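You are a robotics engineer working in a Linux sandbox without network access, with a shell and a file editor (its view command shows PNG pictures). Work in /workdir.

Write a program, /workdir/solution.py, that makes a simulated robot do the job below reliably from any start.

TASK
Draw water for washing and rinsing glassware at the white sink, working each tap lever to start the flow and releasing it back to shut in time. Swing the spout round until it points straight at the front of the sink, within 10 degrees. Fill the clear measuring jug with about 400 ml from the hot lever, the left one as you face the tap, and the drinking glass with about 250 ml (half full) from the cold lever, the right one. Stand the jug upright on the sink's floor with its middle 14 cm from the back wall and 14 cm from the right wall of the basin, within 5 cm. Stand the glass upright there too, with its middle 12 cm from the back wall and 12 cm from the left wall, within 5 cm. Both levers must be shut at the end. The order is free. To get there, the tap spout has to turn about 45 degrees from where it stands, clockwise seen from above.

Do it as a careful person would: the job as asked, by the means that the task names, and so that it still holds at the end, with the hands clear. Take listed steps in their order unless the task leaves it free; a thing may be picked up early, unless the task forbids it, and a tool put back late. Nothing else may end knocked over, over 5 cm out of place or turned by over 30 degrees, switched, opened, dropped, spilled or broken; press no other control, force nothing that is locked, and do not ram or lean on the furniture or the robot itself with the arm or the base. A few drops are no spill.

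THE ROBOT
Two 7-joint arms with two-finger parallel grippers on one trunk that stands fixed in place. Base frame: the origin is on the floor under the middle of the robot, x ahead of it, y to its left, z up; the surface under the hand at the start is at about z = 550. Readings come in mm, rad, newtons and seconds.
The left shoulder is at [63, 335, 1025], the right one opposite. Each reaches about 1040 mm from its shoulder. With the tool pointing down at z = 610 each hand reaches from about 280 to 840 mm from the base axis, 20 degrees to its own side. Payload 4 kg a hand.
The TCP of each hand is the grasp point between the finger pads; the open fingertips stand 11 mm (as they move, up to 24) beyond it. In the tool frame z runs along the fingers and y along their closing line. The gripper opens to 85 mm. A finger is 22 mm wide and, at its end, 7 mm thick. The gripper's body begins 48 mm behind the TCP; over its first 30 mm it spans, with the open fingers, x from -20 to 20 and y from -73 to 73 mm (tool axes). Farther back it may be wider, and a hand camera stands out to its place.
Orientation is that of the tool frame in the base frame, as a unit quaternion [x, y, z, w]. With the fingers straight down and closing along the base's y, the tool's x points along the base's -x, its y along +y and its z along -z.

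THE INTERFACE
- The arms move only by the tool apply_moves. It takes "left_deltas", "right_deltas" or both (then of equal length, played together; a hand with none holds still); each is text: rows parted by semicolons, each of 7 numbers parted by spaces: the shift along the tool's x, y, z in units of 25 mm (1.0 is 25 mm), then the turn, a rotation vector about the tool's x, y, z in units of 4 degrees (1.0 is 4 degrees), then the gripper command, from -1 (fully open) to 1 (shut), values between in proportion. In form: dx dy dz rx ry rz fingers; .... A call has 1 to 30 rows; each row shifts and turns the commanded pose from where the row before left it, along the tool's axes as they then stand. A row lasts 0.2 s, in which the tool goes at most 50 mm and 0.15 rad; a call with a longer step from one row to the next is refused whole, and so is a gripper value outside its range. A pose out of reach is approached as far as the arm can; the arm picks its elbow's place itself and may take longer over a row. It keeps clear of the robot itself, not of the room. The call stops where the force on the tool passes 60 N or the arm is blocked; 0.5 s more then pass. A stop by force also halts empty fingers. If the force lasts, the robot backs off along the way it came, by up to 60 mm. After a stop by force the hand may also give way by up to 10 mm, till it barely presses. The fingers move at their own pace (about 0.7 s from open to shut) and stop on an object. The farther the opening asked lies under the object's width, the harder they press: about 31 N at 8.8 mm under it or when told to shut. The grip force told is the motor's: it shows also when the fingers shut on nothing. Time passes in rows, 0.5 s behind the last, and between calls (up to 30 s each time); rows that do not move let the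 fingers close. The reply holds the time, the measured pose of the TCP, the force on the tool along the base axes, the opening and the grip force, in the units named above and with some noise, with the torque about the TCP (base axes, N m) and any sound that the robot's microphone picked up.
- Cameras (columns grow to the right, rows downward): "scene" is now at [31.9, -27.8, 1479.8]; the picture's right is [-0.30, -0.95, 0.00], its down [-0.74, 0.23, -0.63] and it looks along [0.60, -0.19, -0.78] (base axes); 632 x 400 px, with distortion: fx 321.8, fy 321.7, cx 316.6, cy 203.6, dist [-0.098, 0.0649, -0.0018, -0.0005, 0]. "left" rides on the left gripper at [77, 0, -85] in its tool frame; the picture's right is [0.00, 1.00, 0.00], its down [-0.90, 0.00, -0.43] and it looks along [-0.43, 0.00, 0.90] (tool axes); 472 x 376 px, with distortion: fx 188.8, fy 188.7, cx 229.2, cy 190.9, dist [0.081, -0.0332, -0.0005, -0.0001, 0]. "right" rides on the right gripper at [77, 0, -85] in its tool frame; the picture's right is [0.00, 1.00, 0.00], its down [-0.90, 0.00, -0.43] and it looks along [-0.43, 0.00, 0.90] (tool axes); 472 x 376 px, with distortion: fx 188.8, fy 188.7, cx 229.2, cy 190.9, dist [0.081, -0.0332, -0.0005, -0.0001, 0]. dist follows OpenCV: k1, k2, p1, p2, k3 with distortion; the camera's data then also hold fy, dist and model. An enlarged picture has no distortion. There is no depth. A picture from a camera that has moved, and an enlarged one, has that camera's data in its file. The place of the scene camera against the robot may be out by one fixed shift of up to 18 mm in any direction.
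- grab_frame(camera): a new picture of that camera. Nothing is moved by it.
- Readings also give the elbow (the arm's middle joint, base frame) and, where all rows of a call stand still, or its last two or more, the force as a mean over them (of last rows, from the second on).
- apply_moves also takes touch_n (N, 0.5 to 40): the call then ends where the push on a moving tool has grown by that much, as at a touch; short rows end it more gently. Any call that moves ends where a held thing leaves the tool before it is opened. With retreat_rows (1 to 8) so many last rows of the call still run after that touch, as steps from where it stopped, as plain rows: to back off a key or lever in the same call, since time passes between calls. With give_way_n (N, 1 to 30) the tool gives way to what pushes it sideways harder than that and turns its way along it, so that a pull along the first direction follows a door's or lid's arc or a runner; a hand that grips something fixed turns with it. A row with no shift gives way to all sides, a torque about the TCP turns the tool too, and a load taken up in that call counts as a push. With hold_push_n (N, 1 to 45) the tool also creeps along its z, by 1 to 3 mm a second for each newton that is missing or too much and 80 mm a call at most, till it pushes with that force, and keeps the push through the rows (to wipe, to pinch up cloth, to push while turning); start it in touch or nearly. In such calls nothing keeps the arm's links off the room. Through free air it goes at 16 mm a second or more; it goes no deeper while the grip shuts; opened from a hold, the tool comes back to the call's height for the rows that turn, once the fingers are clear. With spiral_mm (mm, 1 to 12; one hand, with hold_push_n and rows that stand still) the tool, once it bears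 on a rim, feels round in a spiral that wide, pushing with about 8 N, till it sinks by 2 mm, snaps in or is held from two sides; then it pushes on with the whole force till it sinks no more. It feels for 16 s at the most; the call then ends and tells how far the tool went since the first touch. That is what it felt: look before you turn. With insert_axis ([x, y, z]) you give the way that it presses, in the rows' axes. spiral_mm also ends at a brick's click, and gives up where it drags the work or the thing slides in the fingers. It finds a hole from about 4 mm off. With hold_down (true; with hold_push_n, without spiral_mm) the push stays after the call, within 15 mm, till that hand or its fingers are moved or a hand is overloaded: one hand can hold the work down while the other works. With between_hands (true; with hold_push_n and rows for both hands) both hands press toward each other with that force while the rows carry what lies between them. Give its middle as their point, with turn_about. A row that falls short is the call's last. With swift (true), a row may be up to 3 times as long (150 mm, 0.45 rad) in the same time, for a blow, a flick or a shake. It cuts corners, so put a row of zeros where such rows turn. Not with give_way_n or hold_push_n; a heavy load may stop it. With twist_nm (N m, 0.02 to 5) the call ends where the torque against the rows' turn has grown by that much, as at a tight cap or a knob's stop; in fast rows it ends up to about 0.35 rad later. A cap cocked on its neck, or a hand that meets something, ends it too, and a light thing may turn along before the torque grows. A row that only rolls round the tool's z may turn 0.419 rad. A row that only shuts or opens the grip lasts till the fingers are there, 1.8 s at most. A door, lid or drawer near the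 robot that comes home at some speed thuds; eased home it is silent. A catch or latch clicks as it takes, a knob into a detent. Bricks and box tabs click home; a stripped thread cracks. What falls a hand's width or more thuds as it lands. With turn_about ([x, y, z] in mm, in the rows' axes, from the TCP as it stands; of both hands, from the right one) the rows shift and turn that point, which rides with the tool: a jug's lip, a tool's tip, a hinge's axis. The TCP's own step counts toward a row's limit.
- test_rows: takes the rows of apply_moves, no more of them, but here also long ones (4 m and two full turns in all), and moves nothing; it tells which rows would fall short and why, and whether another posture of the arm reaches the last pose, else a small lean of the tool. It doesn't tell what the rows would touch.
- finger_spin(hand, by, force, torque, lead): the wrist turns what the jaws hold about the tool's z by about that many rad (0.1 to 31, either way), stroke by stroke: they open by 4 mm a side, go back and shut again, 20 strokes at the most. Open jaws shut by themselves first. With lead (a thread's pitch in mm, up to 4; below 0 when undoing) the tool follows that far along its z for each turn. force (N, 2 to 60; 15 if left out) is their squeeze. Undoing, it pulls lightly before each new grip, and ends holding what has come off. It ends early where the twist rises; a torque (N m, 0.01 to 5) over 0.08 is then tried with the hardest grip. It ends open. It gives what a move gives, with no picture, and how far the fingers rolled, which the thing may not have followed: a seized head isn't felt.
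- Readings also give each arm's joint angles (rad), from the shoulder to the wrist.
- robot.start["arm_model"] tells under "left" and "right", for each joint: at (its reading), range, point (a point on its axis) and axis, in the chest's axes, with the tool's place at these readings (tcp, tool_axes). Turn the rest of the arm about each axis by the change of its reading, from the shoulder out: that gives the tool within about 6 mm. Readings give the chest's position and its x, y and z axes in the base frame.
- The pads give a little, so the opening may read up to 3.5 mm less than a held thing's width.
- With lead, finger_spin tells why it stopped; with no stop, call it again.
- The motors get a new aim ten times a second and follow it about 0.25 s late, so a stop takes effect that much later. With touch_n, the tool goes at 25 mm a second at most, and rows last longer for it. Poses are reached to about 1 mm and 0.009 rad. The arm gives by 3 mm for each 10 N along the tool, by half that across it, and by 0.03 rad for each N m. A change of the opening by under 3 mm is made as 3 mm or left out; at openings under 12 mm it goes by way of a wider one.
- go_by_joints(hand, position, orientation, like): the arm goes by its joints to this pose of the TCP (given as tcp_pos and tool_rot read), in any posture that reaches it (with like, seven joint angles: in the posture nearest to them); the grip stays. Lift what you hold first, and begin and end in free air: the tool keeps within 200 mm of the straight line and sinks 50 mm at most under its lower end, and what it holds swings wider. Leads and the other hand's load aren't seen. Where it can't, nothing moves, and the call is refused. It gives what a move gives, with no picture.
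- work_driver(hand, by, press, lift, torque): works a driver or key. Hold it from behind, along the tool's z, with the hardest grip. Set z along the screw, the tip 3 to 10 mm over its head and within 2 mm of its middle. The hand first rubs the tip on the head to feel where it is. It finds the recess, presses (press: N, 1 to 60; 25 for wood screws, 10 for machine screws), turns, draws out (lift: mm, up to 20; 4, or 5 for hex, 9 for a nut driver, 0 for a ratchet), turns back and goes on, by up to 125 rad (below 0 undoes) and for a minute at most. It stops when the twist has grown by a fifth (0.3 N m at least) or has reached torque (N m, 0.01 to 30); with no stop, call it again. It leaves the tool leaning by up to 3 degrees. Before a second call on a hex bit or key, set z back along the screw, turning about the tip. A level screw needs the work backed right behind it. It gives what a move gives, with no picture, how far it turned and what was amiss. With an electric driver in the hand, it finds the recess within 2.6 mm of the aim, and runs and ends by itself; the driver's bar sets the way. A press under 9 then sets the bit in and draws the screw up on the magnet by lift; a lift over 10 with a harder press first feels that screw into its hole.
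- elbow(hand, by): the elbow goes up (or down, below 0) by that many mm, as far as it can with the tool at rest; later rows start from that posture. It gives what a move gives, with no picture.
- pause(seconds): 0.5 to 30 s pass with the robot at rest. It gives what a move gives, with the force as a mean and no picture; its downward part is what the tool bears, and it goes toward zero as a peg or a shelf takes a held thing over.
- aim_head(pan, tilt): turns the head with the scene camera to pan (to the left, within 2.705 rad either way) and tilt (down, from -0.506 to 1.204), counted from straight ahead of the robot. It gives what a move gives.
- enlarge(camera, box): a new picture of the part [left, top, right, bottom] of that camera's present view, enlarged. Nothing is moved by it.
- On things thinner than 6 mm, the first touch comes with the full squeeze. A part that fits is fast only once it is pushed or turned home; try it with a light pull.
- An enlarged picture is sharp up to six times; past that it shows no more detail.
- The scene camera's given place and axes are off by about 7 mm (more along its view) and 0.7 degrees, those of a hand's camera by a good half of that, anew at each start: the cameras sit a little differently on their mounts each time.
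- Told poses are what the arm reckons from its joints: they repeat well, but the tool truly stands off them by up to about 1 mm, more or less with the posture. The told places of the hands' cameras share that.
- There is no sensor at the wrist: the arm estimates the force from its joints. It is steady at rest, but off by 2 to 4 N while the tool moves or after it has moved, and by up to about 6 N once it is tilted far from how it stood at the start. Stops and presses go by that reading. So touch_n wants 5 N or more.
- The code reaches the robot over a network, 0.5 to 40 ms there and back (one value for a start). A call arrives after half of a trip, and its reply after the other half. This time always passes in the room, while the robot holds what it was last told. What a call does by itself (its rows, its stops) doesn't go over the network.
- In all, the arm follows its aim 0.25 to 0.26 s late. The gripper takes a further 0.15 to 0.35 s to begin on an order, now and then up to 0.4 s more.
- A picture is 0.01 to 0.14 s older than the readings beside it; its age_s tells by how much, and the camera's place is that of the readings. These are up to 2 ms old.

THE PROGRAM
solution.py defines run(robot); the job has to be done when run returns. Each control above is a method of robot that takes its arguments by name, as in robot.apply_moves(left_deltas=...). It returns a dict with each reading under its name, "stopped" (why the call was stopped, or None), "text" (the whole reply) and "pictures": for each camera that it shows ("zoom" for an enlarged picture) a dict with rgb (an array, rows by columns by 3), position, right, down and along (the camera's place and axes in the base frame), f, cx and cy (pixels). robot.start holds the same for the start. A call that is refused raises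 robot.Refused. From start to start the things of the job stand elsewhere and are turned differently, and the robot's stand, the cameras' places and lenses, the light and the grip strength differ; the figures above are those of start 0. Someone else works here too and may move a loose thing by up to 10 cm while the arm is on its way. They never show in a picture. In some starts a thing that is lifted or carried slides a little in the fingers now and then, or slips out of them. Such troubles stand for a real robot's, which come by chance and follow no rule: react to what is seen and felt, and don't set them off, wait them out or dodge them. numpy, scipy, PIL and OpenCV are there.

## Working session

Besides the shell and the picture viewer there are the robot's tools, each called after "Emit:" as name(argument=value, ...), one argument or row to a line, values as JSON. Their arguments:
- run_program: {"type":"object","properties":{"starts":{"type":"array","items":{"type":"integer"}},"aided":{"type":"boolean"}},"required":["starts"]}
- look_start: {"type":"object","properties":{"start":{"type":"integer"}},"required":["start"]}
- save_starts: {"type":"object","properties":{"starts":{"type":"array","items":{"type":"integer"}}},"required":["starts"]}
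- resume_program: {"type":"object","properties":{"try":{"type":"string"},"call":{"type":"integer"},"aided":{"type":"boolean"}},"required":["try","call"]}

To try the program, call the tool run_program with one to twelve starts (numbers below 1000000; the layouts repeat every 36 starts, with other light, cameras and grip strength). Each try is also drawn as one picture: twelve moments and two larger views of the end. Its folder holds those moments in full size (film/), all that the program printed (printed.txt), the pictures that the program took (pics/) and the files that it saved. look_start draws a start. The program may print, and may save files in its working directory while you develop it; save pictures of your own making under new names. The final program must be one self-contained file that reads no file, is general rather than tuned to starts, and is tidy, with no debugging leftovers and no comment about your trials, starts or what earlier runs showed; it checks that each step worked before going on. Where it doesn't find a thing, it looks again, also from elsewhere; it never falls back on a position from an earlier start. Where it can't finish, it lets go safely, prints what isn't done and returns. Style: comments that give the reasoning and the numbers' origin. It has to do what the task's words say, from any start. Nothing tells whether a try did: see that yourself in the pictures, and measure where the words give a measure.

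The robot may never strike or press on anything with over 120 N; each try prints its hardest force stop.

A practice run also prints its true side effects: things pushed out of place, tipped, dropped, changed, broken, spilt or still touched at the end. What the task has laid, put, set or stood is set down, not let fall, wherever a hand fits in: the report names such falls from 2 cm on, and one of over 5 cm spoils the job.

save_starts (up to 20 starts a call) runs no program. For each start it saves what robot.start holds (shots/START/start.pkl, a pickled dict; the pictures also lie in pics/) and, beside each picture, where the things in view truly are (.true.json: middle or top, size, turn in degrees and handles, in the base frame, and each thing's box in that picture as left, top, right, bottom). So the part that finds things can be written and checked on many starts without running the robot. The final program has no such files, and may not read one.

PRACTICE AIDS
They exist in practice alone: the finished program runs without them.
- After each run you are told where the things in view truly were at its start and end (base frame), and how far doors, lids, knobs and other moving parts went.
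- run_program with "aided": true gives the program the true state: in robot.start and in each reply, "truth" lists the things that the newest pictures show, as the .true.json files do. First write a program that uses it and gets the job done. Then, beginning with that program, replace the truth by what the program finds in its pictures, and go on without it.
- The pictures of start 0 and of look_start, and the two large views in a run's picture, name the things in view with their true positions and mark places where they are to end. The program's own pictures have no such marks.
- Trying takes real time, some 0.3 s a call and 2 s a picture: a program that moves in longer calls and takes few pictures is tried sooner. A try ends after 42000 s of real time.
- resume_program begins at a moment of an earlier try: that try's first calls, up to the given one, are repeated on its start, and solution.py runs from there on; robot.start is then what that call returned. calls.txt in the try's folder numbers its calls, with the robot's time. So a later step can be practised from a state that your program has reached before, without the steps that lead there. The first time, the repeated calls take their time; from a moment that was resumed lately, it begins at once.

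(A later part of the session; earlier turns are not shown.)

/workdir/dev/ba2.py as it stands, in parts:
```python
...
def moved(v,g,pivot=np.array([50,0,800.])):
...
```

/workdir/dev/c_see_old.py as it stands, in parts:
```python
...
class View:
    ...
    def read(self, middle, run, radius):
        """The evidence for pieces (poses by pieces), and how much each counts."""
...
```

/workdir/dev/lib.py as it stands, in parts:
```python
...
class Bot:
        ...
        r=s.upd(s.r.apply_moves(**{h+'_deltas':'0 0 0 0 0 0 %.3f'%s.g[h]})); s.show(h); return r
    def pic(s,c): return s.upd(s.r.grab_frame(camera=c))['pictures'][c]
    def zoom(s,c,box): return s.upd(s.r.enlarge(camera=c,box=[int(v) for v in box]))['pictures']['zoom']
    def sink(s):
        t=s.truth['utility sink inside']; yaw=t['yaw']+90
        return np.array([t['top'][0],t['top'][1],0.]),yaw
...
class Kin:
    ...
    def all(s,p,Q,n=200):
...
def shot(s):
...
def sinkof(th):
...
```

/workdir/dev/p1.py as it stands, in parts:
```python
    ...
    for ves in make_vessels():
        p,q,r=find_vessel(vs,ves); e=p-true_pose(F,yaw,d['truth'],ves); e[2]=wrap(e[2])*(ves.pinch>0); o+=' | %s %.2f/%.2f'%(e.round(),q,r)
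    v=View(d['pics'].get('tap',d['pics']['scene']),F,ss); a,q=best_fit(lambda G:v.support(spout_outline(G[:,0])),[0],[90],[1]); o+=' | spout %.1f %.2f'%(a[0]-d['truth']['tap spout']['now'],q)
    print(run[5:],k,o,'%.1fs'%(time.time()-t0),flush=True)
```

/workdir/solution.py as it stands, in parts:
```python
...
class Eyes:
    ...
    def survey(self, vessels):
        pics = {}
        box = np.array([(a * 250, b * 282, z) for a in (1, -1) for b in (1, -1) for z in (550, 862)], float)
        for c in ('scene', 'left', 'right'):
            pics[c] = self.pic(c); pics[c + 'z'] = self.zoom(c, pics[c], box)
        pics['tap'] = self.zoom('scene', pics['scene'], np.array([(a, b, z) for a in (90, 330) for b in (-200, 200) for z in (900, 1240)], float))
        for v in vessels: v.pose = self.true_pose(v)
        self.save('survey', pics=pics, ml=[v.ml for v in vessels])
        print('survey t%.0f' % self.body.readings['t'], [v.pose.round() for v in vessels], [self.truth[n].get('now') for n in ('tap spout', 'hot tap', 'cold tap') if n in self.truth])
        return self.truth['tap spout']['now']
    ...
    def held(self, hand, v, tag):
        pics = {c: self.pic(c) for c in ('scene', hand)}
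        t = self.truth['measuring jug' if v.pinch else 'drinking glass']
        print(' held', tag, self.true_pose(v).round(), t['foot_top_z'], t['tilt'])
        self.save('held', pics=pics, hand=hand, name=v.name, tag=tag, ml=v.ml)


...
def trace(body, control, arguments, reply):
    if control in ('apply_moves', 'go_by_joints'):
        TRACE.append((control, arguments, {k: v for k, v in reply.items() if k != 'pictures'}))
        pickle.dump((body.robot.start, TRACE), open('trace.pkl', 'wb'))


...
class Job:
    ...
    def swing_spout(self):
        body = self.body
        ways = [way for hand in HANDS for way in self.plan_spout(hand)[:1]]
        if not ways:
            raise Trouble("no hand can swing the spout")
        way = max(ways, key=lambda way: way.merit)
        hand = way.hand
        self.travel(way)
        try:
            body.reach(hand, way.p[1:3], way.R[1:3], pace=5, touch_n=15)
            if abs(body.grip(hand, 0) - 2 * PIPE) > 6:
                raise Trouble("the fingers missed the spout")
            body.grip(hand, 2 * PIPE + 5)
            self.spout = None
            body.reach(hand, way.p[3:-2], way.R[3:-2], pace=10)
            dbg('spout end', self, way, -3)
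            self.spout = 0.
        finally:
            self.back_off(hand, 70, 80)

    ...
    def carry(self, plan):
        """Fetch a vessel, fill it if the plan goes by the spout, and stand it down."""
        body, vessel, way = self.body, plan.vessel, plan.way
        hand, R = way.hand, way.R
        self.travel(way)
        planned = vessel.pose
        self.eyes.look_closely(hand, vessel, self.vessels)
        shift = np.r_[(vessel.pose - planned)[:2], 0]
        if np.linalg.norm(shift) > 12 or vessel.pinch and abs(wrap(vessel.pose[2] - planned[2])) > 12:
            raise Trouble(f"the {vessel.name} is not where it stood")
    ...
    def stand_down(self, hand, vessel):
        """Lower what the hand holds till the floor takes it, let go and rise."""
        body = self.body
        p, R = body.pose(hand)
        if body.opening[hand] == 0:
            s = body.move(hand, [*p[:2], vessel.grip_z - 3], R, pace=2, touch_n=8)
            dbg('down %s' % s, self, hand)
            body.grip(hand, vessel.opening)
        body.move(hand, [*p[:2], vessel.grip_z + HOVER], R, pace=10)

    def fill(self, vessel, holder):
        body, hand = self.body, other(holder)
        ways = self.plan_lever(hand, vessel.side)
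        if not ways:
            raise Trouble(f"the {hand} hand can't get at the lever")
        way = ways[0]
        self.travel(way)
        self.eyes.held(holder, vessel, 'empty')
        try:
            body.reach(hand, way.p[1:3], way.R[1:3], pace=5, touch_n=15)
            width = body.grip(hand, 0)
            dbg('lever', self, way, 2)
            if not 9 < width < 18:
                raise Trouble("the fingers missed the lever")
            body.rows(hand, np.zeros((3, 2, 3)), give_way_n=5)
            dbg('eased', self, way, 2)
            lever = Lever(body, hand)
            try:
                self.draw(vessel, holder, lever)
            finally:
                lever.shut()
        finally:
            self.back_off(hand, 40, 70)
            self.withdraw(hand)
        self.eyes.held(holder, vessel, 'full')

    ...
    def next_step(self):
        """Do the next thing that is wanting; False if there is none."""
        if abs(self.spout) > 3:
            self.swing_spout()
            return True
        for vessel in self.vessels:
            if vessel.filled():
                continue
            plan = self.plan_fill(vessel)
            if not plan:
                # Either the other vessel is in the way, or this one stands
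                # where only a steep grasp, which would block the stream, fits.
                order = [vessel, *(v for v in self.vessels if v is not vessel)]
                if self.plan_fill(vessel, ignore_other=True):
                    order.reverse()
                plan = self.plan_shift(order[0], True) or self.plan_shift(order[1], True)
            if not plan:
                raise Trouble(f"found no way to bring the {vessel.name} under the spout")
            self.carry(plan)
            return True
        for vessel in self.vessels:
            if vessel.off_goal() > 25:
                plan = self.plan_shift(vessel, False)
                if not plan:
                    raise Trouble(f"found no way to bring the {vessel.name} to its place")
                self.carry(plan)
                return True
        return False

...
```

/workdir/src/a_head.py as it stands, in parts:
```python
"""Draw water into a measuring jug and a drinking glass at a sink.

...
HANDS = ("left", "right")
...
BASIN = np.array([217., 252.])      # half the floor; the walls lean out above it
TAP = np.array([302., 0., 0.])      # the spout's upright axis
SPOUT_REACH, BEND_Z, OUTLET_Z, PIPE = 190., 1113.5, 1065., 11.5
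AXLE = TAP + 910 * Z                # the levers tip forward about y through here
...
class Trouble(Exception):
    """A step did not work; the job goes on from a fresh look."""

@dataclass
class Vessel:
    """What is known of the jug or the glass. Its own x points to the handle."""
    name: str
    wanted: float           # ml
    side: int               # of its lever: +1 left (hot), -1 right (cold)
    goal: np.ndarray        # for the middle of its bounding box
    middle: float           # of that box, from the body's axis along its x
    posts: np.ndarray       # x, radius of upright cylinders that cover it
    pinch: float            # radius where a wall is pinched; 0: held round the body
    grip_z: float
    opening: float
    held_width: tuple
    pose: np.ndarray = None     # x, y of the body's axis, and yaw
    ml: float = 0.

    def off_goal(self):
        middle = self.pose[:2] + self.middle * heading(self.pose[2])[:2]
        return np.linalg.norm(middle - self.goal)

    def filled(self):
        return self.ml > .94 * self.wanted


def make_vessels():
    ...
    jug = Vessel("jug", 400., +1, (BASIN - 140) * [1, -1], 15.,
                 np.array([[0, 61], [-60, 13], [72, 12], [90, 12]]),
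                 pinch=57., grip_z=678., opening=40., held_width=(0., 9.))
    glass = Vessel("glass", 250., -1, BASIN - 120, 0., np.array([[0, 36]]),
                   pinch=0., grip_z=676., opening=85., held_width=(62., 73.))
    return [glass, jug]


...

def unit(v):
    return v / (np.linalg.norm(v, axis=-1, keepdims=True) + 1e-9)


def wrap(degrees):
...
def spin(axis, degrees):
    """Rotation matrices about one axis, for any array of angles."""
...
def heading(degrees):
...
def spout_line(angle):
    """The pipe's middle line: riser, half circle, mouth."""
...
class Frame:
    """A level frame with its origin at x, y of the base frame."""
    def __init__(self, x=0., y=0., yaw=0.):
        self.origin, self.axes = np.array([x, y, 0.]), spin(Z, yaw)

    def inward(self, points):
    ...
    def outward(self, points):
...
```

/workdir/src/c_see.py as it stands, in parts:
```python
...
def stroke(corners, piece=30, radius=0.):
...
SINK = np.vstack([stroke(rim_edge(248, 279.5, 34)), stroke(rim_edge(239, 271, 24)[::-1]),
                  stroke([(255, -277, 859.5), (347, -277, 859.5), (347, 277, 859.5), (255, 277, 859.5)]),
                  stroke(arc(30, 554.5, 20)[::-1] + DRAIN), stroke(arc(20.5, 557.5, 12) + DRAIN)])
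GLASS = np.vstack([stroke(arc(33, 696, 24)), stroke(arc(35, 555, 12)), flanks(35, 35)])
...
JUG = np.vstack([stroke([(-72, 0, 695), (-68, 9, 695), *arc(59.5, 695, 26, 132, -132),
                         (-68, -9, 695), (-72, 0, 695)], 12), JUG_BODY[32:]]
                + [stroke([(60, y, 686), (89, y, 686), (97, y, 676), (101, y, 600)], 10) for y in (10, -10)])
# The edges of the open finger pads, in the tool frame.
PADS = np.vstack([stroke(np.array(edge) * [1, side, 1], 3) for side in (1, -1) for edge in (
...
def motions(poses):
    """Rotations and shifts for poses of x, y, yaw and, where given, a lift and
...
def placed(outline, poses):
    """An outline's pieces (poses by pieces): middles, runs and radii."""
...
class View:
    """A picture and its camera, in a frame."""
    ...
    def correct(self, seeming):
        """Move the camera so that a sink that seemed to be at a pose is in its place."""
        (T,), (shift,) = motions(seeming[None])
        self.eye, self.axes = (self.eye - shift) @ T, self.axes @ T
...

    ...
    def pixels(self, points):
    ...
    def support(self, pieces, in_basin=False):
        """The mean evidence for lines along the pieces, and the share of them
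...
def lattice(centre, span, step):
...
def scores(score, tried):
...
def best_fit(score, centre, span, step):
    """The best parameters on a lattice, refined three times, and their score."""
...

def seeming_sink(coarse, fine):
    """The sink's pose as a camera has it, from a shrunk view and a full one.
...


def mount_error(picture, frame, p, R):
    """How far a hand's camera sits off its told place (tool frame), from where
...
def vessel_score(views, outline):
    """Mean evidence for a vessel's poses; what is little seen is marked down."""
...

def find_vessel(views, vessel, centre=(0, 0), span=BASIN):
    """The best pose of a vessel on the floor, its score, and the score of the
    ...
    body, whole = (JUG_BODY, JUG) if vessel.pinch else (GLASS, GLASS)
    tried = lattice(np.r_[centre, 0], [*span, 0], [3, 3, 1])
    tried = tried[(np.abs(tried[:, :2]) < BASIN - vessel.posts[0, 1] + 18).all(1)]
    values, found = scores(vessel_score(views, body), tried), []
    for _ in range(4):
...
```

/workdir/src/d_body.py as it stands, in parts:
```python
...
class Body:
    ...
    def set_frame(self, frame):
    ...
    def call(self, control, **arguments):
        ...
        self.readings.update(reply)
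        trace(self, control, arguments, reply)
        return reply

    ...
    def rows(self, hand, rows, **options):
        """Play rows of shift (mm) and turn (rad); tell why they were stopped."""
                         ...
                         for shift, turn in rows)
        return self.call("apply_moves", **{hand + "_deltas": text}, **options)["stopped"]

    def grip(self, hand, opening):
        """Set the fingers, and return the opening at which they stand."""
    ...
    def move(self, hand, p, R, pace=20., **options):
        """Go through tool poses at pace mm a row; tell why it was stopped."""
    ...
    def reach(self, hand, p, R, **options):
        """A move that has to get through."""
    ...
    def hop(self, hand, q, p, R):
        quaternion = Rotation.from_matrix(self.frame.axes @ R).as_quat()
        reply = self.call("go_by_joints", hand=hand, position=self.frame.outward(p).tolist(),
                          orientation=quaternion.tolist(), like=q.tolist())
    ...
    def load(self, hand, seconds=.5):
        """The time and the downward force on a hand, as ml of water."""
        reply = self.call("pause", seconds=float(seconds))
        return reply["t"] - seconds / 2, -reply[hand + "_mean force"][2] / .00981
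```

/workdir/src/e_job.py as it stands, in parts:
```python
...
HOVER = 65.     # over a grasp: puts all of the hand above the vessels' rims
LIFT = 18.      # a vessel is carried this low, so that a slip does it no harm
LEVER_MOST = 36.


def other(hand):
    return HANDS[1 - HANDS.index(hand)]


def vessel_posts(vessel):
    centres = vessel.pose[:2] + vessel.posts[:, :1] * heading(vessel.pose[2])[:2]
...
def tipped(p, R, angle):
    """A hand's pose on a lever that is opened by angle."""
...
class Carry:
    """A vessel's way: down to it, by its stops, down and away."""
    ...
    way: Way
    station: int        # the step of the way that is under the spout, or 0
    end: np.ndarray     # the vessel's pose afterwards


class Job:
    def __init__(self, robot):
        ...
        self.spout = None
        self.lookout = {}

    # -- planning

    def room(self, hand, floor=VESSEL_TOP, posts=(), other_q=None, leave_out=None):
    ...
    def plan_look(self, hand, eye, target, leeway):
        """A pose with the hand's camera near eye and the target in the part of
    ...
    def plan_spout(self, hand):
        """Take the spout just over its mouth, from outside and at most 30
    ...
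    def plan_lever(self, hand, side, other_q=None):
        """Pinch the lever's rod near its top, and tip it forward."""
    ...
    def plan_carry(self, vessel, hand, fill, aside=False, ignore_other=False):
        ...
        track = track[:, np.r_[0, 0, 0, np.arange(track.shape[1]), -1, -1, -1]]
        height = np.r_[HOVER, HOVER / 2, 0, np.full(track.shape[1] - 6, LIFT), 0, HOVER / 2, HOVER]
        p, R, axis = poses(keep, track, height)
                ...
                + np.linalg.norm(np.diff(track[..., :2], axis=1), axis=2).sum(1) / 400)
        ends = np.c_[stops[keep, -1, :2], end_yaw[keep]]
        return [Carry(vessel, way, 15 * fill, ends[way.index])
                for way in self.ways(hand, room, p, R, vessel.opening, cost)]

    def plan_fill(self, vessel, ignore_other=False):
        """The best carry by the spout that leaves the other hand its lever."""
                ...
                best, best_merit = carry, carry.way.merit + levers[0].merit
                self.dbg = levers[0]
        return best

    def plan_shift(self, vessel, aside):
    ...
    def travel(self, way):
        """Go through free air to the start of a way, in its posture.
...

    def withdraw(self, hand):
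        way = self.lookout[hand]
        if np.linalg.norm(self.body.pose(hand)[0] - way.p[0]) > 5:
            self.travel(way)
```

```bash
cd /workdir && python - <<'EOF'
s=open('src/a_head.py').read()
s=s.replace("self.origin, self.axes = np.array([x, y, 0.]), spin(Z, yaw)","self.origin, self.yaw, self.axes = np.array([x, y, 0.]), yaw, spin(Z, yaw)")
s=s.replace("""    grip_z: float
""","""    grip_z: float
    lift: float             # it is carried this low, so that a slip does it no harm
""")
s=s.replace("pinch=57., grip_z=678., opening=40., held_width=(0., 9.))","pinch=57., grip_z=678., lift=26., opening=40., held_width=(2., 9.))")
s=s.replace("pinch=0., grip_z=676., opening=85.,","pinch=0., grip_z=676., lift=18., opening=85.,")
s=s.replace("""    def filled(self):
        return self.ml > .94 * self.wanted
""","""    def filled(self):
        return self.ml > .93 * self.wanted
""")
open('src/a_head.py','w').write(s)

s=open('src/d_body.py').read()
s=s.replace("        trace(self, control, arguments, reply)\n","")
open('src/d_body.py','w').write(s)

s=open('src/e_job.py').read()
s=s.replace("LIFT = 18.      # a vessel is carried this low, so that a slip does it no harm\n","")
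s=s.replace("np.full(track.shape[1] - 6, LIFT)","np.full(track.shape[1] - 6, vessel.lift)")
s=s.replace("                self.dbg = levers[0]\n","")
import re
s=re.sub(r"        dbg\('travel.*\n","",s)
s=s.replace("""        self.lookout = {}

""","""        self.lookout = {}
        self.left_open = []     # levers that could not be brought back to their stop

""",1)
s=s.replace("""    def withdraw(self, hand):
        way = self.lookout[hand]
        if np.linalg.norm(self.body.pose(hand)[0] - way.p[0]) > 5:
            self.travel(way)
""","""    def withdraw(self, hand):
        \"\"\"Go to the hand's lookout, high up and clear of everything.\"\"\"
        way = self.lookout[hand]
        if np.linalg.norm(self.body.pose(hand)[0] - way.p[0]) > 15:
            self.travel(way)

    def back_off(self, hand, opening, distance):
        self.body.grip(hand, opening)
        p, R = self.body.pose(hand)
        self.body.move(hand, p - distance * R[:, 2], R)

""")
open('src/e_job.py','w').write(s)

s=open('src/c_see.py').read()
s=s.replace("# The edges of the open finger pads","""# Both sides of the spout, which is darker than the wall, about its upright axis.
SPOUT = np.vstack([stroke((spout_line(0) - TAP)[1:][::way], 15, PIPE) for way in (1, -1)])
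# The edges of the open finger pads""")
s+='''def find_spout(views):
    def score(angles):
        pieces = placed(SPOUT, np.c_[np.tile(TAP[:2], (len(angles), 1)), angles])
        return sum(view.contrast(pieces) for view in views)
    (angle,), contrast = best_fit(score, [0], [90], [1])
    return angle, contrast


def corners(middle, half):
    return lattice(np.array(middle, float), half, half)


def round_vessel(vessel, margin):
    return corners([*vessel.pose[:2], 625], [margin, margin, 75])


class Eyes:
    """The three cameras. Each long view is aligned on the sink itself, since
    the cameras sit a little off their told places."""

    def __init__(self, body):
        self.body, self.sightings, self.mount = body, [], {}
        for hand in HANDS:
            error, score = mount_error(body.readings["pictures"][hand], body.frame, *body.pose(hand))
            self.mount[hand] = error * (score > 1)

    def view(self, camera, picture, shrink=1):
        shift = self.body.pose(camera)[1] @ self.mount[camera] if camera in HANDS else 0.
        return View(picture, self.body.frame, shift, shrink)

    def picture(self, camera):
        return self.body.call("grab_frame", camera=camera)["pictures"][camera]

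    def enlarged(self, camera, whole, points):
        """The part of a camera's whole view that holds the points, or all of it."""
        at = np.clip(whole.pixels(points), 0, whole.size)
        box = [*at.min(0), *at.max(0)] if np.ptp(at, axis=0).min() > 20 else [0, 0, *whole.size]
        return self.body.call("enlarge", camera=camera, box=[int(v) for v in box])["pictures"]["zoom"]

    def align(self, cameras):
        """For those of the cameras that see the sink well: the sink's seeming
        pose, and aligned views of everything and of the sink."""
        aligned = {}
        for camera in cameras:
            whole = self.view(camera, self.picture(camera))
            picture = self.enlarged(camera, whole, corners([0, 0, 706], [260, 290, 156]))
            sink = self.view(camera, picture)
            seeming, score = seeming_sink(self.view(camera, picture, 2), sink)
            if score > .8:      # a clear view gives 1.1 to 1.6, chance 0.4
                aligned[camera] = seeming, whole.correct(seeming), sink.correct(seeming)
        return aligned

    def close_ups(self, aligned, points, shrink=1):
        return [self.view(camera, self.enlarged(camera, whole, points), shrink).correct(seeming)
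                for camera, (seeming, whole, _) in aligned.items()]

    def find_sink(self):
        """Set the frame from the head's view, turning the head if need be."""
        body = self.body
        for pan in (None, 0., .6, -.6):
            if pan is not None:
                body.call("aim_head", pan=pan, tilt=.85)
            view = View(self.picture("scene"), Frame(), shrink=3)
            pose, _ = best_fit(lambda poses: view.support(placed(SINK, poses))[0],
                               [550, 0, 0], [250, 330, 66], [12, 12, 3])
            body.set_frame(Frame(*pose))
            sight = body.frame.outward(np.array([100, 0, 800])) - view.eye
            body.call("aim_head", pan=float(np.arctan2(sight[1], sight[0])),
                      tilt=float(np.arctan2(-sight[2], np.hypot(*sight[:2]))))
            if self.align(["scene"]):
                return
        raise Trouble("the sink is not to be seen")

    def place_sink(self):
        """Set the frame by the hands' cameras. Their places are known to a mm
        by the pads, and aligning a view tells its place by the sink."""
        body = self.body
        for hand, (seeming, whole, _) in self.align(HANDS).items():
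            p, R = body.pose(hand)
            (T,), (shift,) = motions(seeming[None])
            self.sightings.append((body.frame.outward(T @ whole.eye + shift), whole.eye,
                                   body.frame.yaw + seeming[2]))
        if self.sightings:
            by_base, by_sink, yaw = (np.mean(column, 0) for column in zip(*self.sightings))
            body.set_frame(Frame(*(by_base - spin(Z, yaw) @ by_sink)[:2], yaw))
        return bool(self.sightings)

    def survey(self, vessels):
        """Find the vessels, and return the spout's angle."""
        aligned = self.align(["scene", *HANDS])
        if len(aligned) < 2:
            raise NotSeen("the sink is hidden")
        for vessel in vessels:
            vessel.pose = None
            pose, score, rival = find_vessel([sink for _, _, sink in aligned.values()], vessel)
            if score < max(.6, rival + .15):    # true fits give 0.8 to 2, chance 0.4
                raise NotSeen(f"the {vessel.name} is not to be seen standing in the basin")
            vessel.pose = pose
            if vessel.pinch:    # the faint handle wants a closer look
                views = self.close_ups(aligned, round_vessel(vessel, 105), 2)
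                vessel.pose, _ = best_fit(vessel_score(views, JUG), pose, [4, 4, 180], [2, 2, 3])
        views = [whole for _, whole, _ in aligned.values()]
        if "scene" in aligned:
            views[:1] = self.close_ups({"scene": aligned["scene"]}, corners([210, 0, 1070], [120, 200, 170]))
        angle, contrast = find_spout(views)
        if contrast < .5:
            raise NotSeen("the spout is not to be seen")
        return angle

    def look_closely(self, hand, vessel):
        """Refine a vessel's place from just above it, or notice that it has gone."""
        place, here, elsewhere = search_round([self.view(hand, self.picture(hand), 2)], vessel)
        if here < max(.4, elsewhere):
            raise Trouble(f"the {vessel.name} is no longer where it stood")
        vessel.pose = place

    def check(self, hand, vessel):
        """Notice if a vessel that a working hand has to pass has been moved.
        It may be hidden by that arm, so only a good fit elsewhere counts."""
        views = self.close_ups(self.align(["scene", other(hand)]), round_vessel(vessel, 160), 2)
        _, here, elsewhere = search_round(views + [self.view(hand, self.picture(hand), 2)], vessel)
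        if elsewhere > max(.5, here + .1):
            raise Trouble(f"the {vessel.name} has been moved")


'''
s=s.replace("""def find_spout(views):""",'''def search_round(views, vessel):
    """A vessel's best pose close to its known one, the score there, and the
    best score at the other places to which someone might have moved it."""
    score = vessel_score(views, JUG if vessel.pinch else GLASS)
    tried = lattice(vessel.pose, [111, 111, 0], [3, 3, 1])
    tried = tried[(np.linalg.norm(tried - vessel.pose, axis=1) > 12)
                  & (np.abs(tried[:, :2]) < BASIN - 25).all(1)]
    return *best_fit(score, vessel.pose, [6, 6, 0], [1.5, 1.5, 1]), scores(score, tried).max()


def find_spout(views):''')
s=s.replace("            p, R = body.pose(hand)\n            (T,), (shift,)","            (T,), (shift,)")
s=s.replace('''def find_vessel(views, vessel, centre=(0, 0), span=BASIN):''','''def find_vessel(views, vessel):''')
s=s.replace('''    tried = lattice(np.r_[centre, 0], [*span, 0], [3, 3, 1])
    tried = tried[(np.abs(tried[:, :2]) < BASIN - vessel.posts[0, 1] + 18).all(1)]
''','''    tried = lattice(np.zeros(3), [*BASIN - vessel.posts[0, 1] + 18, 0], [3, 3, 1])
''')
open('src/c_see.py','w').write(s)

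s=open('src/a_head.py').read()
s=s.replace('''@dataclass
class Vessel:''','''class NotSeen(Trouble):
    """Something was not found from where the cameras are."""


@dataclass
class Vessel:''')
s=s.replace('''def unit(v):''','''def other(hand):
    return HANDS[1 - HANDS.index(hand)]


def unit(v):''')
open('src/a_head.py','w').write(s)
s=open('src/e_job.py').read()
s=s.replace('''def other(hand):
    return HANDS[1 - HANDS.index(hand)]


''','')
open('src/e_job.py','w').write(s)
EOF
cat > src/f_act.py <<'EOF'
    # -- the steps

    def swing_spout(self):
        body = self.body
        ways = [way for hand in HANDS for way in self.plan_spout(hand)[:1]]
        if not ways:
            raise Trouble("no hand can swing the spout")
        way = max(ways, key=lambda way: way.merit)
        hand = way.hand
        self.travel(way)
        try:
            body.reach(hand, way.p[1:3], way.R[1:3], pace=5, touch_n=15)
            if abs(body.grip(hand, 0) - 2 * PIPE) > 6:
                raise Trouble("the fingers missed the spout")
            body.grip(hand, 2 * PIPE + 5)
            self.spout = None
            body.reach(hand, way.p[3:-2], way.R[3:-2], pace=10)
            self.spout = 0.
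        finally:
            self.back_off(hand, 70, 80)

    def carry(self, plan):
        """Fetch a vessel, fill it if the plan goes by the spout, and stand it down."""
        body, vessel, way = self.body, plan.vessel, plan.way
        hand, R = way.hand, way.R
        neighbour = next(v for v in self.vessels if v is not vessel)
        self.travel(way)
        planned = vessel.pose
        self.eyes.check(hand, neighbour)
        self.eyes.look_closely(hand, vessel)
        # The small correction fades out over the first steps of the carry.
        fade = np.clip((9 - np.arange(len(way.p))) / 6, 0, 1)
        p = way.p + fade[:, None] * [*(vessel.pose - planned)[:2], 0]

        def hold_through(steps, pace):
            body.reach(hand, p[steps], R[steps], pace=pace, touch_n=15)
            self.check_grip(hand, vessel)

        try:
            body.reach(hand, p[1:3], R[1:3], pace=5, touch_n=8)
            body.grip(hand, 0)
            self.check_grip(hand, vessel)
            hold_through(3, 5)
            if plan.station:
                hold_through(slice(4, plan.station + 1), 12)
                self.fill(vessel, hand)
                self.eyes.check(hand, neighbour)
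            hold_through(slice(max(4, plan.station + 1), -3), 12)
        finally:
            self.stand_down(hand, vessel)

    def check_grip(self, hand, vessel):
        width = self.body.readings[hand + "_width"]
        if not vessel.held_width[0] <= width <= vessel.held_width[1]:
            raise Trouble(f"the fingers stand at {width:.0f} mm, so they don't hold the {vessel.name}")

    def stand_down(self, hand, vessel):
        """Lower what the hand holds till the floor takes it, let go and rise.
        Fingers that are shut on nothing may be inside the vessel, so they stay shut."""
        body = self.body
        p, R = body.pose(hand)
        width = body.readings[hand + "_width"]
        if body.opening[hand] == 0 and width > 1.5:
            body.move(hand, [*p[:2], vessel.grip_z - 3], R, pace=2, touch_n=8)
            body.grip(hand, min(vessel.opening, width + 34))
        body.move(hand, [*p[:2], vessel.grip_z + HOVER], R, pace=10)

    def fill(self, vessel, holder):
        """Work the vessel's lever with the other hand."""
        body, hand = self.body, other(holder)
        ways = self.plan_lever(hand, vessel.side)
        if not ways:
            raise Trouble(f"the {hand} hand can't get at the lever")
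        way = ways[0]
        self.travel(way)
        try:
            body.reach(hand, way.p[1:3], way.R[1:3], pace=5, touch_n=15)
            lever = Lever(body, hand)
            self.check_grip(holder, vessel)
            try:
                self.draw(vessel, holder, lever)
            finally:
                if not lever.shut():
                    self.left_open.append(vessel.side)
                vessel.ml += lever.drawn()
        finally:
            self.back_off(hand, 40, 70)
            self.withdraw(hand)
        print(f"The {vessel.name} holds about {vessel.ml:.0f} ml.")

    def draw(self, vessel, holder, lever):
        """Let the water run till it is time to shut it off.

        The arm's force reading jumps by up to 2 N whenever anything moves, but
        it is steady at rest. So it is the rise of the load while the water runs
        that is weighed, over three readings at a time, which gives the flow.
        """
        lever.open()
        loads, shares = [], []
        while True:
            left = (vessel.wanted - vessel.ml - lever.drawn()) / lever.flow() - SHUTTING_TIME
            if left < .5:
                return
            loads.append(self.body.load(holder))
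            lever.count()
            if len(loads) > 3:
                seconds, gain = np.subtract(loads[-1], loads[-4])
                shares.append(gain / seconds / lever.rated_flow())
                if shares[-1] < .4:
                    raise Trouble(f"the {vessel.name} is not getting heavier in the hand")
            if len(shares) > 4:
                lever.share = np.clip(np.median(shares), .75, 1.3)

    # -- the whole job

    def next_step(self):
        """Do the next thing that is wanting; False if there is none."""
        if abs(self.spout) > SPOUT_CLOSE_ENOUGH:
            self.swing_spout()
            return True
        for vessel in self.vessels:
            if vessel.filled():
                continue
            plan = self.plan_fill(vessel)
            if not plan:
                # Either the other vessel is in the way, or this one stands
                # where only a steep grasp, which would block the stream, fits.
                order = [vessel, *(v for v in self.vessels if v is not vessel)]
                if self.plan_fill(vessel, ignore_other=True):
                    order.reverse()
                plan = self.plan_shift(order[0], True) or self.plan_shift(order[1], True)
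            if not plan:
                raise Trouble(f"found no way to bring the {vessel.name} under the spout")
            self.carry(plan)
            return True
        for vessel in self.vessels:
            if vessel.off_goal() > PLACE_CLOSE_ENOUGH:
                plan = self.plan_shift(vessel, False)
                if not plan:
                    raise Trouble(f"found no way to bring the {vessel.name} to its place")
                self.carry(plan)
                return True
        return False

    def settle(self):
        """Find the sink, and bring the hands to lookouts from which they see it."""
        self.eyes.find_sink()
        self.eyes.place_sink()
        for hand, side in zip(HANDS, (1, -1)):
            eye = self.body.frame.inward([300, 300 * side, 1300])
            self.lookout[hand] = self.plan_look(hand, eye, 650 * Z, 30)
            self.withdraw(hand)
        if not self.eyes.place_sink():
            raise Trouble("the hands' cameras don't see the sink")

    def take_stock(self):
        """Look at everything from the lookouts, or failing that from nearer."""
        for hand in HANDS:
            self.withdraw(hand)
        try:
            self.spout = self.eyes.survey(self.vessels)
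        except NotSeen as trouble:
            print(f"Looking again from nearer: {trouble}.")
            for hand, side in zip(HANDS, (1, -1)):
                self.travel(self.plan_look(hand, np.array([-130, 190 * side, 1180]), 650 * Z, 40))
            self.spout = self.eyes.survey(self.vessels)
            for hand in HANDS:
                self.withdraw(hand)

    def undone(self):
        wanting = [f"the {'hot' if side > 0 else 'cold'} lever may not be shut" for side in self.left_open]
        if self.spout is None or abs(self.spout) > 10:
            wanting.append("the spout is not known to point at the front")
        for vessel in self.vessels:
            if not vessel.filled():
                wanting.append(f"the {vessel.name} has {vessel.ml:.0f} of {vessel.wanted:.0f} ml")
            if vessel.pose is None or vessel.off_goal() > 50:
                wanting.append(f"the {vessel.name} is not known to stand in its place")
        return wanting

    def run(self):
        """Look, do one step, and look again. Every step lets go of what it holds
        and shuts the tap whatever happens, so the job can stop after any."""
        settled = False
        for steps_left in range(MOST_STEPS, -1, -1):
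            try:
                if not settled:
                    self.settle()
                    settled = True
                self.take_stock()
                if not steps_left or not self.next_step():
                    break
            except Trouble as trouble:
                print(f"Trouble: {trouble}.")
        wanting = self.undone()
        print("Not done: " + "; ".join(wanting) + "." if wanting else "Done.")


class Lever:
    """A shut lever that a hand takes hold of, and the water that it lets out."""

    def __init__(self, body, hand):
        self.body, self.hand = body, hand
        body.grip(hand, 0)
        if not self.held():
            raise Trouble("the fingers missed the lever")
        body.rows(hand, np.zeros((3, 2, 3)), give_way_n=5)    # centres the hand on the rod
        self.shut_pose = body.pose(hand)
        self.lag = 0.           # by how much the hand, being springy, stays behind its aim
        self.share = 1.         # the weighed flow over the rated one
        self.rated_ml = 0.
        self.last = body.readings["t"], 0.

    def held(self):
        return 9 < self.body.readings[self.hand + "_width"] < 18    # the rod is 13 mm thick

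    def angle(self):
        a, b = self.shut_pose[0] - AXLE, self.body.pose(self.hand)[0] - AXLE
        return np.degrees(np.arctan2(a[0], a[2]) - np.arctan2(b[0], b[2]))

    def rated_flow(self):
        """In ml/s, as weighed at this tap: nothing for the first 3 degrees, then
        in proportion. The rod lags the hand by half of what the hand lags."""
        return .85 * max(0, self.angle() - self.lag / 2 - 3)

    def flow(self):
        return self.share * self.rated_flow()

    def drawn(self):
        return self.share * self.rated_ml

    def count(self):
        """Add the water that has run since the last count."""
        now = self.body.readings["t"], self.rated_flow()
        self.rated_ml += (now[0] - self.last[0]) * (now[1] + self.last[1]) / 2
        self.last = now

    def aim_at(self, angle):
        steps = np.linspace(self.angle(), angle, 4)[1:]
        self.body.move(self.hand, *tipped(*self.shut_pose, steps), pace=25)

    def open(self):
        for _ in range(3):
            aim = min(LEVER_OPEN + self.lag, LEVER_MOST)
            self.aim_at(aim)
            self.lag = max(0, aim - self.angle())
            self.count()
            if self.held() and self.rated_flow() > 10:
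                return
        raise Trouble("the lever doesn't open")

    def shut(self):
        """Press it back against its stop; tell whether it got there."""
        for push in (3, 5, 8):
            self.aim_at(-self.lag - push)
            self.count()
            if self.angle() < .5:
                return self.held()
        return False


def run(robot):
    Job(robot).run()
EOF
python - <<'EOF'
s=open('/workdir/src/e_job.py').read()
s=s.replace("LEVER_MOST = 36.\n","""LEVER_OPEN, LEVER_MOST = 22., 36.   # 22 degrees give some 15 ml/s, slow enough to weigh
SHUTTING_TIME = .85                 # s of full flow that run while the lever goes back
SPOUT_CLOSE_ENOUGH, PLACE_CLOSE_ENOUGH = 4., 25.    # under half of what the task allows
MOST_STEPS = 16                     # three or four do the job if nothing goes wrong
""")
s=s.replace("""    station: int        # the step of the way that is under the spout, or 0
    end: np.ndarray     # the vessel's pose afterwards
""","""    station: int        # the step of the way that is under the spout, or 0
""")
s=s.replace("""        ends = np.c_[stops[keep, -1, :2], end_yaw[keep]]
        return [Carry(vessel, way, 15 * fill, ends[way.index])
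                for way in self.ways(hand, room, p, R, vessel.opening, cost)]
""","""        return [Carry(vessel, way, 15 * fill) for way in self.ways(hand, room, p, R, vessel.opening, cost)]
""")
open('/workdir/src/e_job.py','w').write(s)
EOF
cat > src/z_dev.py <<'EOF'


# ---- development logging (not part of the final program)
import pickle, builtins, time
def log(*a):
    with open('log.txt', 'a') as f: builtins.print(*a, file=f)
def print(*a):
    log('>>', *a)
    if not str(a[0]).startswith('The '): builtins.print(*a)
TRUTH, TRACE, DATA, STATE = {}, [], [], {}
NAME = {'jug': 'measuring jug', 'glass': 'drinking glass'}
def true_pose(body, v):
    t = TRUTH[NAME[v.name]]; y = t['yaw'] - body.frame.yaw
    return np.r_[body.frame.inward(t['centre'])[:2] - v.middle * heading(y)[:2], y]
def patch(cls, name):
    def deco(f):
        old = getattr(cls, name) if cls else globals()[name]
        new = lambda *a, **k: f(old, *a, **k)
        if cls: setattr(cls, name, new)
        else: globals()[name] = new
    return deco
@patch(Body, 'call')
def _(old, body, control, **kw):
    r = old(body, control, **kw)
    for t in r.get('truth') or []: TRUTH[t['name']] = t
    if control in ('apply_moves', 'go_by_joints', 'pause'):
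        TRACE.append((control, kw, {k: v for k, v in r.items() if k != 'pictures'}))
        if r['stopped'] and 'as much as was asked' not in r['stopped']: log('  STOP t%.0f' % r['t'], r['stopped'][:200])
        snd = {k: v for k, v in r.items() if 'sound' in k or 'hear' in k}
        if snd: log('  SOUND t%.0f' % r['t'], snd)
        if STATE.get('held') and TRUTH:
            h, v = STATE['held']; t = TRUTH[NAME[v.name]]; p, R = body.pose(h)
            if body.opening[h] == 0:
                rel = np.r_[(body.frame.inward(t['centre']) - p) @ R, t['tilt']]
                last = STATE.get('rel')
                if last is not None and (np.linalg.norm((rel - last)[:3]) > 3.5 or abs(rel[3] - last[3]) > 2.5):
                    log('  SLIDE t%.0f' % r['t'], v.name, control, 'rel', (rel - last).round(1), 'foot', t['foot_top_z'], 'tilt', t['tilt'], 'w', r[h + '_width'])
                    STATE['rel'] = rel
                if last is None: STATE['rel'] = rel
    return r
@patch(Eyes, 'place_sink')
def _(old, eyes):
    r = old(eyes); f = eyes.body.frame
    if TRUTH:
        t = TRUTH['utility sink inside']; log('sink', len(eyes.sightings), (np.r_[f.origin[:2], f.yaw] - [*t['top'][:2], t['yaw'] + 90]).round(1))
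    return r
@patch(None, 'seeming_sink')
def _(old, *a):
    r = old(*a); STATE.setdefault('al', []).append(round(float(r[1]), 1)); return r
@patch(None, 'find_vessel')
def _(old, *a):
    r = old(*a); STATE.setdefault('fv', []).append('%.2f/%.2f' % r[1:]); return r
@patch(None, 'find_spout')
def _(old, *a):
    r = old(*a); STATE['sp'] = r; return r
@patch(None, 'search_round')
def _(old, views, v):
    r = old(views, v); e = (r[0] - true_pose(STATE['job'].body, v))[:2].round() if TRUTH else ''
    log('  round', v.name, len(views), '%.2f/%.2f' % r[1:], e); return r
@patch(Eyes, 'survey')
def _(old, eyes, vs):
    STATE.update(al=[], fv=[], sp=(0, 0))
    try: return old(eyes, vs)
    finally:
        e = ''
        if TRUTH:
            e = ['%s' % np.r_[(v.pose - true_pose(eyes.body, v))[:2], wrap(v.pose[2] - true_pose(eyes.body, v)[2]) * (v.pinch > 0)].round() for v in vs if v.pose is not None]
            e = 'err ' + ' '.join(e) + ' %.1f' % (STATE['sp'][0] - TRUTH['tap spout']['now'])
        log('survey t%.0f' % eyes.body.readings['t'], *[v.pose.round() for v in vs if v.pose is not None], 'spout %.1f %.2f' % STATE['sp'], *STATE['al'], *STATE['fv'], e)
@patch(Job, 'carry')
def _(old, job, plan):
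    STATE.update(held=(plan.way.hand, plan.vessel), rel=None)
    log('carry', plan.vessel.name, plan.way.hand, 'fill' if plan.station else 'shift', 'cost %.1f' % -plan.way.merit)
    try: return old(job, plan)
    finally: STATE['held'] = None
@patch(Job, 'draw')
def _(old, job, v, h, lever):
    n = len(TRACE)
    try: return old(job, v, h, lever)
    finally:
        w = [-r[h + '_mean force'][2] / .00981 for c, k, r in TRACE[n:] if c == 'pause']
        t = TRUTH.get(NAME[v.name], {})
        log('  draw angle %.1f lag %.1f share %.2f' % (lever.angle(), lever.lag, lever.share), t.get('foot_top_z'), t.get('tilt'), ' '.join('%.0f' % x for x in np.diff(w)))
@patch(Job, 'run')
def _(old, job):
    STATE['job'] = job; t0 = time.time()
    try:
        old(job)
        al = job.eyes.align(['scene', *HANDS]); shots = {}
        for v in job.vessels:
            if v.pose is not None:
                pics = [(job.eyes.enlarged(c, w, round_vessel(v, 75)), c, s) for c, (s, w, _) in al.items()]
                shots[v.name] = (v.pose, v.ml, [(p, *(lambda x: (x.eye, x.axes))(job.eyes.view(c, p).correct(s))) for p, c, s in pics])
        pickle.dump(shots, open('end.pkl', 'wb'))
    finally:
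        log('end t%.0f real %.0f' % (job.body.readings['t'], time.time() - t0))
        pickle.dump((job.body.robot.start, TRACE), open('trace.pkl', 'wb'))
EOF
cat > build.sh <<'EOF'
#!/bin/bash
cd /workdir/src; cat a_head.py b_plan.py c_see.py d_body.py e_job.py f_act.py $1 > ../solution.py; python -m py_compile ../solution.py
EOF
./build.sh z_dev.py; cat > dev/p11.py <<'EOF'
import sys; sys.path.insert(0,'/workdir/dev')
from p1 import *
from lib import shot
for s in range(int(sys.argv[1]),36,2):
    d,th=shot(s);O,yaw=sinkof(th); T=np.r_[O[:2],yaw]; t0=time.time()
    v=View(d['pictures']['scene'],Frame(),shrink=3)
    p,q=best_fit(lambda P:v.support(placed(SINK,P))[0],[550,0,0],[250,330,66],[12,12,3]); F=Frame(*p); o='%s %.1f %.0fs'%((p-T).round(),q,time.time()-t0); S=[]
    for h in HANDS:
        R=F.axes.T@Rot.from_quat(d[h+'_tool_rot']).as_matrix(); pic=d['pictures'][h]; m,q=mount_error(pic,F,F.inward(d[h+'_tcp_pos']),R)
        v=View(pic,F,R@m); e=v.eye; sm,q2=seeming_sink(View(pic,F,R@m,2),v); v.correct(sm); S.append((F.outward(e),v.eye,F.yaw+sm[2])); o+=' %.1f %.2f'%(q,q2)
    a,b,y=(np.mean(c,0) for c in zip(*S)); print(s,o,(np.r_[(a-spin(Z,y)@b)[:2],y]-T).round(1),flush=True)
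EOF
(OMP_NUM_THREADS=1 python dev/p11.py 0 > /tmp/a.txt &  OMP_NUM_THREADS=1 python dev/p11.py 1 > /tmp/b.txt; wait); cat /tmp/a.txt /tmp/b.txt
```

```text
0 [  8. -12.   1.] 2.3 5s 1.5 1.05 2.1 1.39 [1.3 0.5 0.1]
2 [12. 12.  0.] 2.3 5s 2.1 1.34 2.0 1.23 [1.9 1.2 0.3]
4 [12. -2.  0.] 2.7 5s 2.0 1.37 1.9 1.30 [1.6 0.1 0.1]
6 [-4. -4.  0.] 2.3 5s 1.7 1.18 1.9 1.24 [-0.9  1.2  0.1]
8 [-13.  -8.  -0.] 2.2 5s 2.2 1.34 2.0 1.33 [ 0.3  0.1 -0.1]
10 [17. -2. -0.] 2.4 4s 1.8 1.19 1.9 1.24 [ 2.2  0.  -0. ]
12 [ 18. -18.   0.] 2.5 4s 2.2 1.47 1.7 1.16 [ 1.1 -1.3  0.2]
14 [-12.  -3.  -0.] 1.9 4s 1.8 1.18 1.8 1.13 [ 0.5 -2.8 -0.3]
16 [-16. -16.   0.] 1.7 5s 1.6 0.99 2.3 1.42 [-0.1  0.6 -0.1]
18 [ 6. -2.  0.] 2.3 4s 1.9 1.37 1.8 1.20 [1.5 0.4 0.4]
20 [ 11. -10.   0.] 2.3 5s 2.0 1.26 2.0 1.31 [1.7 0.5 0. ]
22 [23. -4. -0.] 2.2 4s 1.7 1.11 1.6 1.05 [ 1.3  0.2 -0.2]
24 [10.  4. -0.] 1.5 4s 1.7 1.08 2.1 1.35 [-0.8 -0.  -0.4]
26 [  4. -12.  -0.] 2.1 5s 2.1 1.37 1.9 1.22 [1.3 1.3 0.1]
28 [ 10. -10.   0.] 2.2 4s 2.2 1.43 1.7 1.19 [ 0.8 -0.7 -0.1]
30 [10. -7. -1.] 2.2 4s 1.7 1.15 1.6 1.07 [-0.2  1.5  0.1]
32 [ 4. -6.  0.] 2.0 4s 2.1 1.30 2.0 1.27 [1.5 0.9 0.2]
34 [-13.  -0.  -0.] 2.4 4s 1.8 1.24 1.5 1.15 [1.3 0.3 0.1]
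1 [21.  5.  0.] 2.3 5s 1.9 1.33 2.1 1.33 [ 0.9 -0.4 -0.1]
3 [22. -4.  0.] 2.2 5s 1.8 1.28 1.6 1.17 [1.  0.9 0.2]
5 [-4.  6.  0.] 2.0 4s 2.2 1.39 2.1 1.30 [1.3 0.3 0.2]
7 [ 16. -14.  -1.] 2.4 5s 2.3 1.50 1.8 1.27 [ 2.4  0.5 -0. ]
9 [10. -6.  0.] 2.0 4s 2.0 1.42 2.0 1.38 [ 2.4 -0.5 -0.1]
11 [0. 2. 0.] 2.3 5s 1.7 1.21 1.8 1.20 [1.6 1.4 0. ]
13 [ 11. -15.  -1.] 2.2 4s 2.2 1.36 1.8 1.23 [2.2 0.  0.1]
15 [13. -3.  0.] 2.0 4s 1.6 1.11 1.7 1.17 [-0.   0.1  0. ]
17 [15. -0.  0.] 2.3 5s 1.9 1.27 1.8 1.23 [ 0.1 -0.4 -0.1]
19 [-12.  24.   1.] 2.1 5s 1.7 1.04 2.1 1.33 [ 1.4 -0.8 -0.1]
21 [3. 2. 1.] 2.5 4s 1.9 1.24 1.8 1.17 [ 0.3  0.5 -0.1]
23 [5. 8. 0.] 2.2 5s 2.2 1.43 1.8 1.27 [1.3 1.7 0.2]
25 [28.  3.  1.] 2.2 5s 2.1 1.33 1.8 1.17 [1.3 0.8 0.1]
27 [12. -8.  1.] 2.0 5s 1.9 1.39 1.7 1.22 [0.7 0.9 0.2]
29 [-8.  4.  0.] 2.3 4s 2.2 1.45 2.0 1.28 [ 2.4 -0.9 -0. ]
31 [ 16. -18.  -1.] 2.3 5s 2.0 1.37 2.1 1.39 [ 1.5 -0.8  0.2]
33 [16. -8.  1.] 2.1 4s 2.0 1.41 2.0 1.22 [ 2.2 -0.8  0.1]
35 [28.  8. -0.] 2.3 4s 2.1 1.37 1.8 1.22 [2.1 0.4 0.1]
```

Emit:
run_program(
  starts=[200,201,202,203],
  aided=true,
)

```text
start 200: the program ran to its end; ended at 491 s after 281 calls; force stops 0; side effects: none; picture: runs/014_start200/film.png
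truly, at the start (base frame, mm): tap spout middle [690.0, -55.0, 1130.0], turned to 45.0 degrees (shut 0.0, open 60.0); measuring jug middle [558.0, -42.0, 622.0], turned 20.0 degrees; utility sink inside top [443.0, 0.0, 550.0], turned -90.0 degrees; drinking glass middle [580.0, 159.0, 624.0], turned -74.0 degrees
truly, at the end (base frame, mm): tap spout middle [667.0, 1.0, 1130.0], turned to -0.6 degrees (shut 0.0, open 60.0); measuring jug middle [523.0, -109.0, 622.0], turned 16.0 degrees; utility sink inside top [443.0, 0.0, 550.0], turned -90.0 degrees; drinking glass middle [546.0, 137.0, 624.0], turned -80.0 degrees
truly, parts that move: tap spout turns from 0 (shut) to 60 (open) degrees: 45 at the start, -0.6 to 45 on the way, -0.6 at the end; hot tap turns from 0 (shut) to 85 (open) degrees: 0 at the start, 0 to 19.7 on the way, -0 at the end; cold tap turns from 0 (shut) to 85 (open) degrees: 0 at the start, 0 to 20.4 on the way, 0 at the end
Done.

start 201: the program ran to its end; ended at 411 s after 254 calls; force stops 0; side effects: none; picture: runs/014_start201/film.png
truly, at the start (base frame, mm): tap spout middle [740.0, -55.0, 1130.0], turned to 45.0 degrees (shut 0.0, open 60.0); measuring jug middle [637.0, -115.0, 622.0], turned 125.0 degrees; utility sink inside top [493.0, 0.0, 550.0], turned -90.0 degrees; drinking glass middle [668.0, 130.0, 624.0], turned -162.0 degrees
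truly, at the end (base frame, mm): tap spout middle [717.0, 1.0, 1130.0], turned to -0.7 degrees (shut 0.0, open 60.0); measuring jug middle [573.0, -111.0, 622.0], turned 135.0 degrees; utility sink inside top [493.0, 0.0, 550.0], turned -90.0 degrees; drinking glass middle [593.0, 135.0, 624.0], turned -159.0 degrees
truly, parts that move: tap spout turns from 0 (shut) to 60 (open) degrees: 45 at the start, -0.7 to 45 on the way, -0.7 at the end; cold tap turns from 0 (shut) to 85 (open) degrees: 0 at the start, 0 to 20.8 on the way, -0 at the end; hot tap turns from 0 (shut) to 85 (open) degrees: 0 at the start, 0 to 21.3 on the way, -0 at the end
Trouble: the jug is no longer where it stood.
Done.

start 202: the program ran to its end; ended at 444 s after 267 calls; force stops 0; side effects: none; picture: runs/014_start202/film.png
truly, at the start (base frame, mm): tap spout middle [690.0, -105.0, 1130.0], turned to 45.0 degrees (shut 0.0, open 60.0); measuring jug middle [447.0, -19.0, 622.0], turned 96.0 degrees; utility sink inside top [443.0, -50.0, 550.0], turned -90.0 degrees; drinking glass middle [618.0, 133.0, 624.0], turned -76.0 degrees
truly, at the end (base frame, mm): tap spout middle [667.0, -50.0, 1130.0], turned to -0.3 degrees (shut 0.0, open 60.0); measuring jug middle [522.0, -162.0, 622.0], turned 127.0 degrees; utility sink inside top [443.0, -50.0, 550.0], turned -90.0 degrees; drinking glass middle [541.0, 82.0, 624.0], turned -96.0 degrees
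truly, parts that move: tap spout turns from 0 (shut) to 60 (open) degrees: 45 at the start, -0.3 to 45.1 on the way, -0.3 at the end; hot tap turns from 0 (shut) to 85 (open) degrees: 0 at the start, 0 to 17.3 on the way, -0 at the end; cold tap turns from 0 (shut) to 85 (open) degrees: 0 at the start, 0 to 20.9 on the way, -0 at the end
Done.

start 203: the program ran to its end; ended at 372 s after 231 calls; force stops 0; side effects: none; picture: runs/014_start203/film.png
truly, at the start (base frame, mm): tap spout middle [690.0, -55.0, 1130.0], turned to 45.0 degrees (shut 0.0, open 60.0); measuring jug middle [495.0, -139.0, 622.0], turned 13.0 degrees; utility sink inside top [443.0, 0.0, 550.0], turned -90.0 degrees; drinking glass middle [392.0, 187.0, 624.0], turned -169.0 degrees
truly, at the end (base frame, mm): tap spout middle [667.0, 0.0, 1130.0], turned to -0.2 degrees (shut 0.0, open 60.0); measuring jug middle [521.0, -110.0, 622.0], turned 43.0 degrees; utility sink inside top [443.0, 0.0, 550.0], turned -90.0 degrees; drinking glass middle [541.0, 133.0, 624.0], turned 136.0 degrees
truly, parts that move: tap spout turns from 0 (shut) to 60 (open) degrees: 45 at the start, -0.2 to 45 on the way, -0.2 at the end; hot tap turns from 0 (shut) to 85 (open) degrees: 0 at the start, 0 to 20.5 on the way, -0 at the end; cold tap turns from 0 (shut) to 85 (open) degrees: 0 at the start, 0 to 20.2 on the way, -0 at the end
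Done.
```

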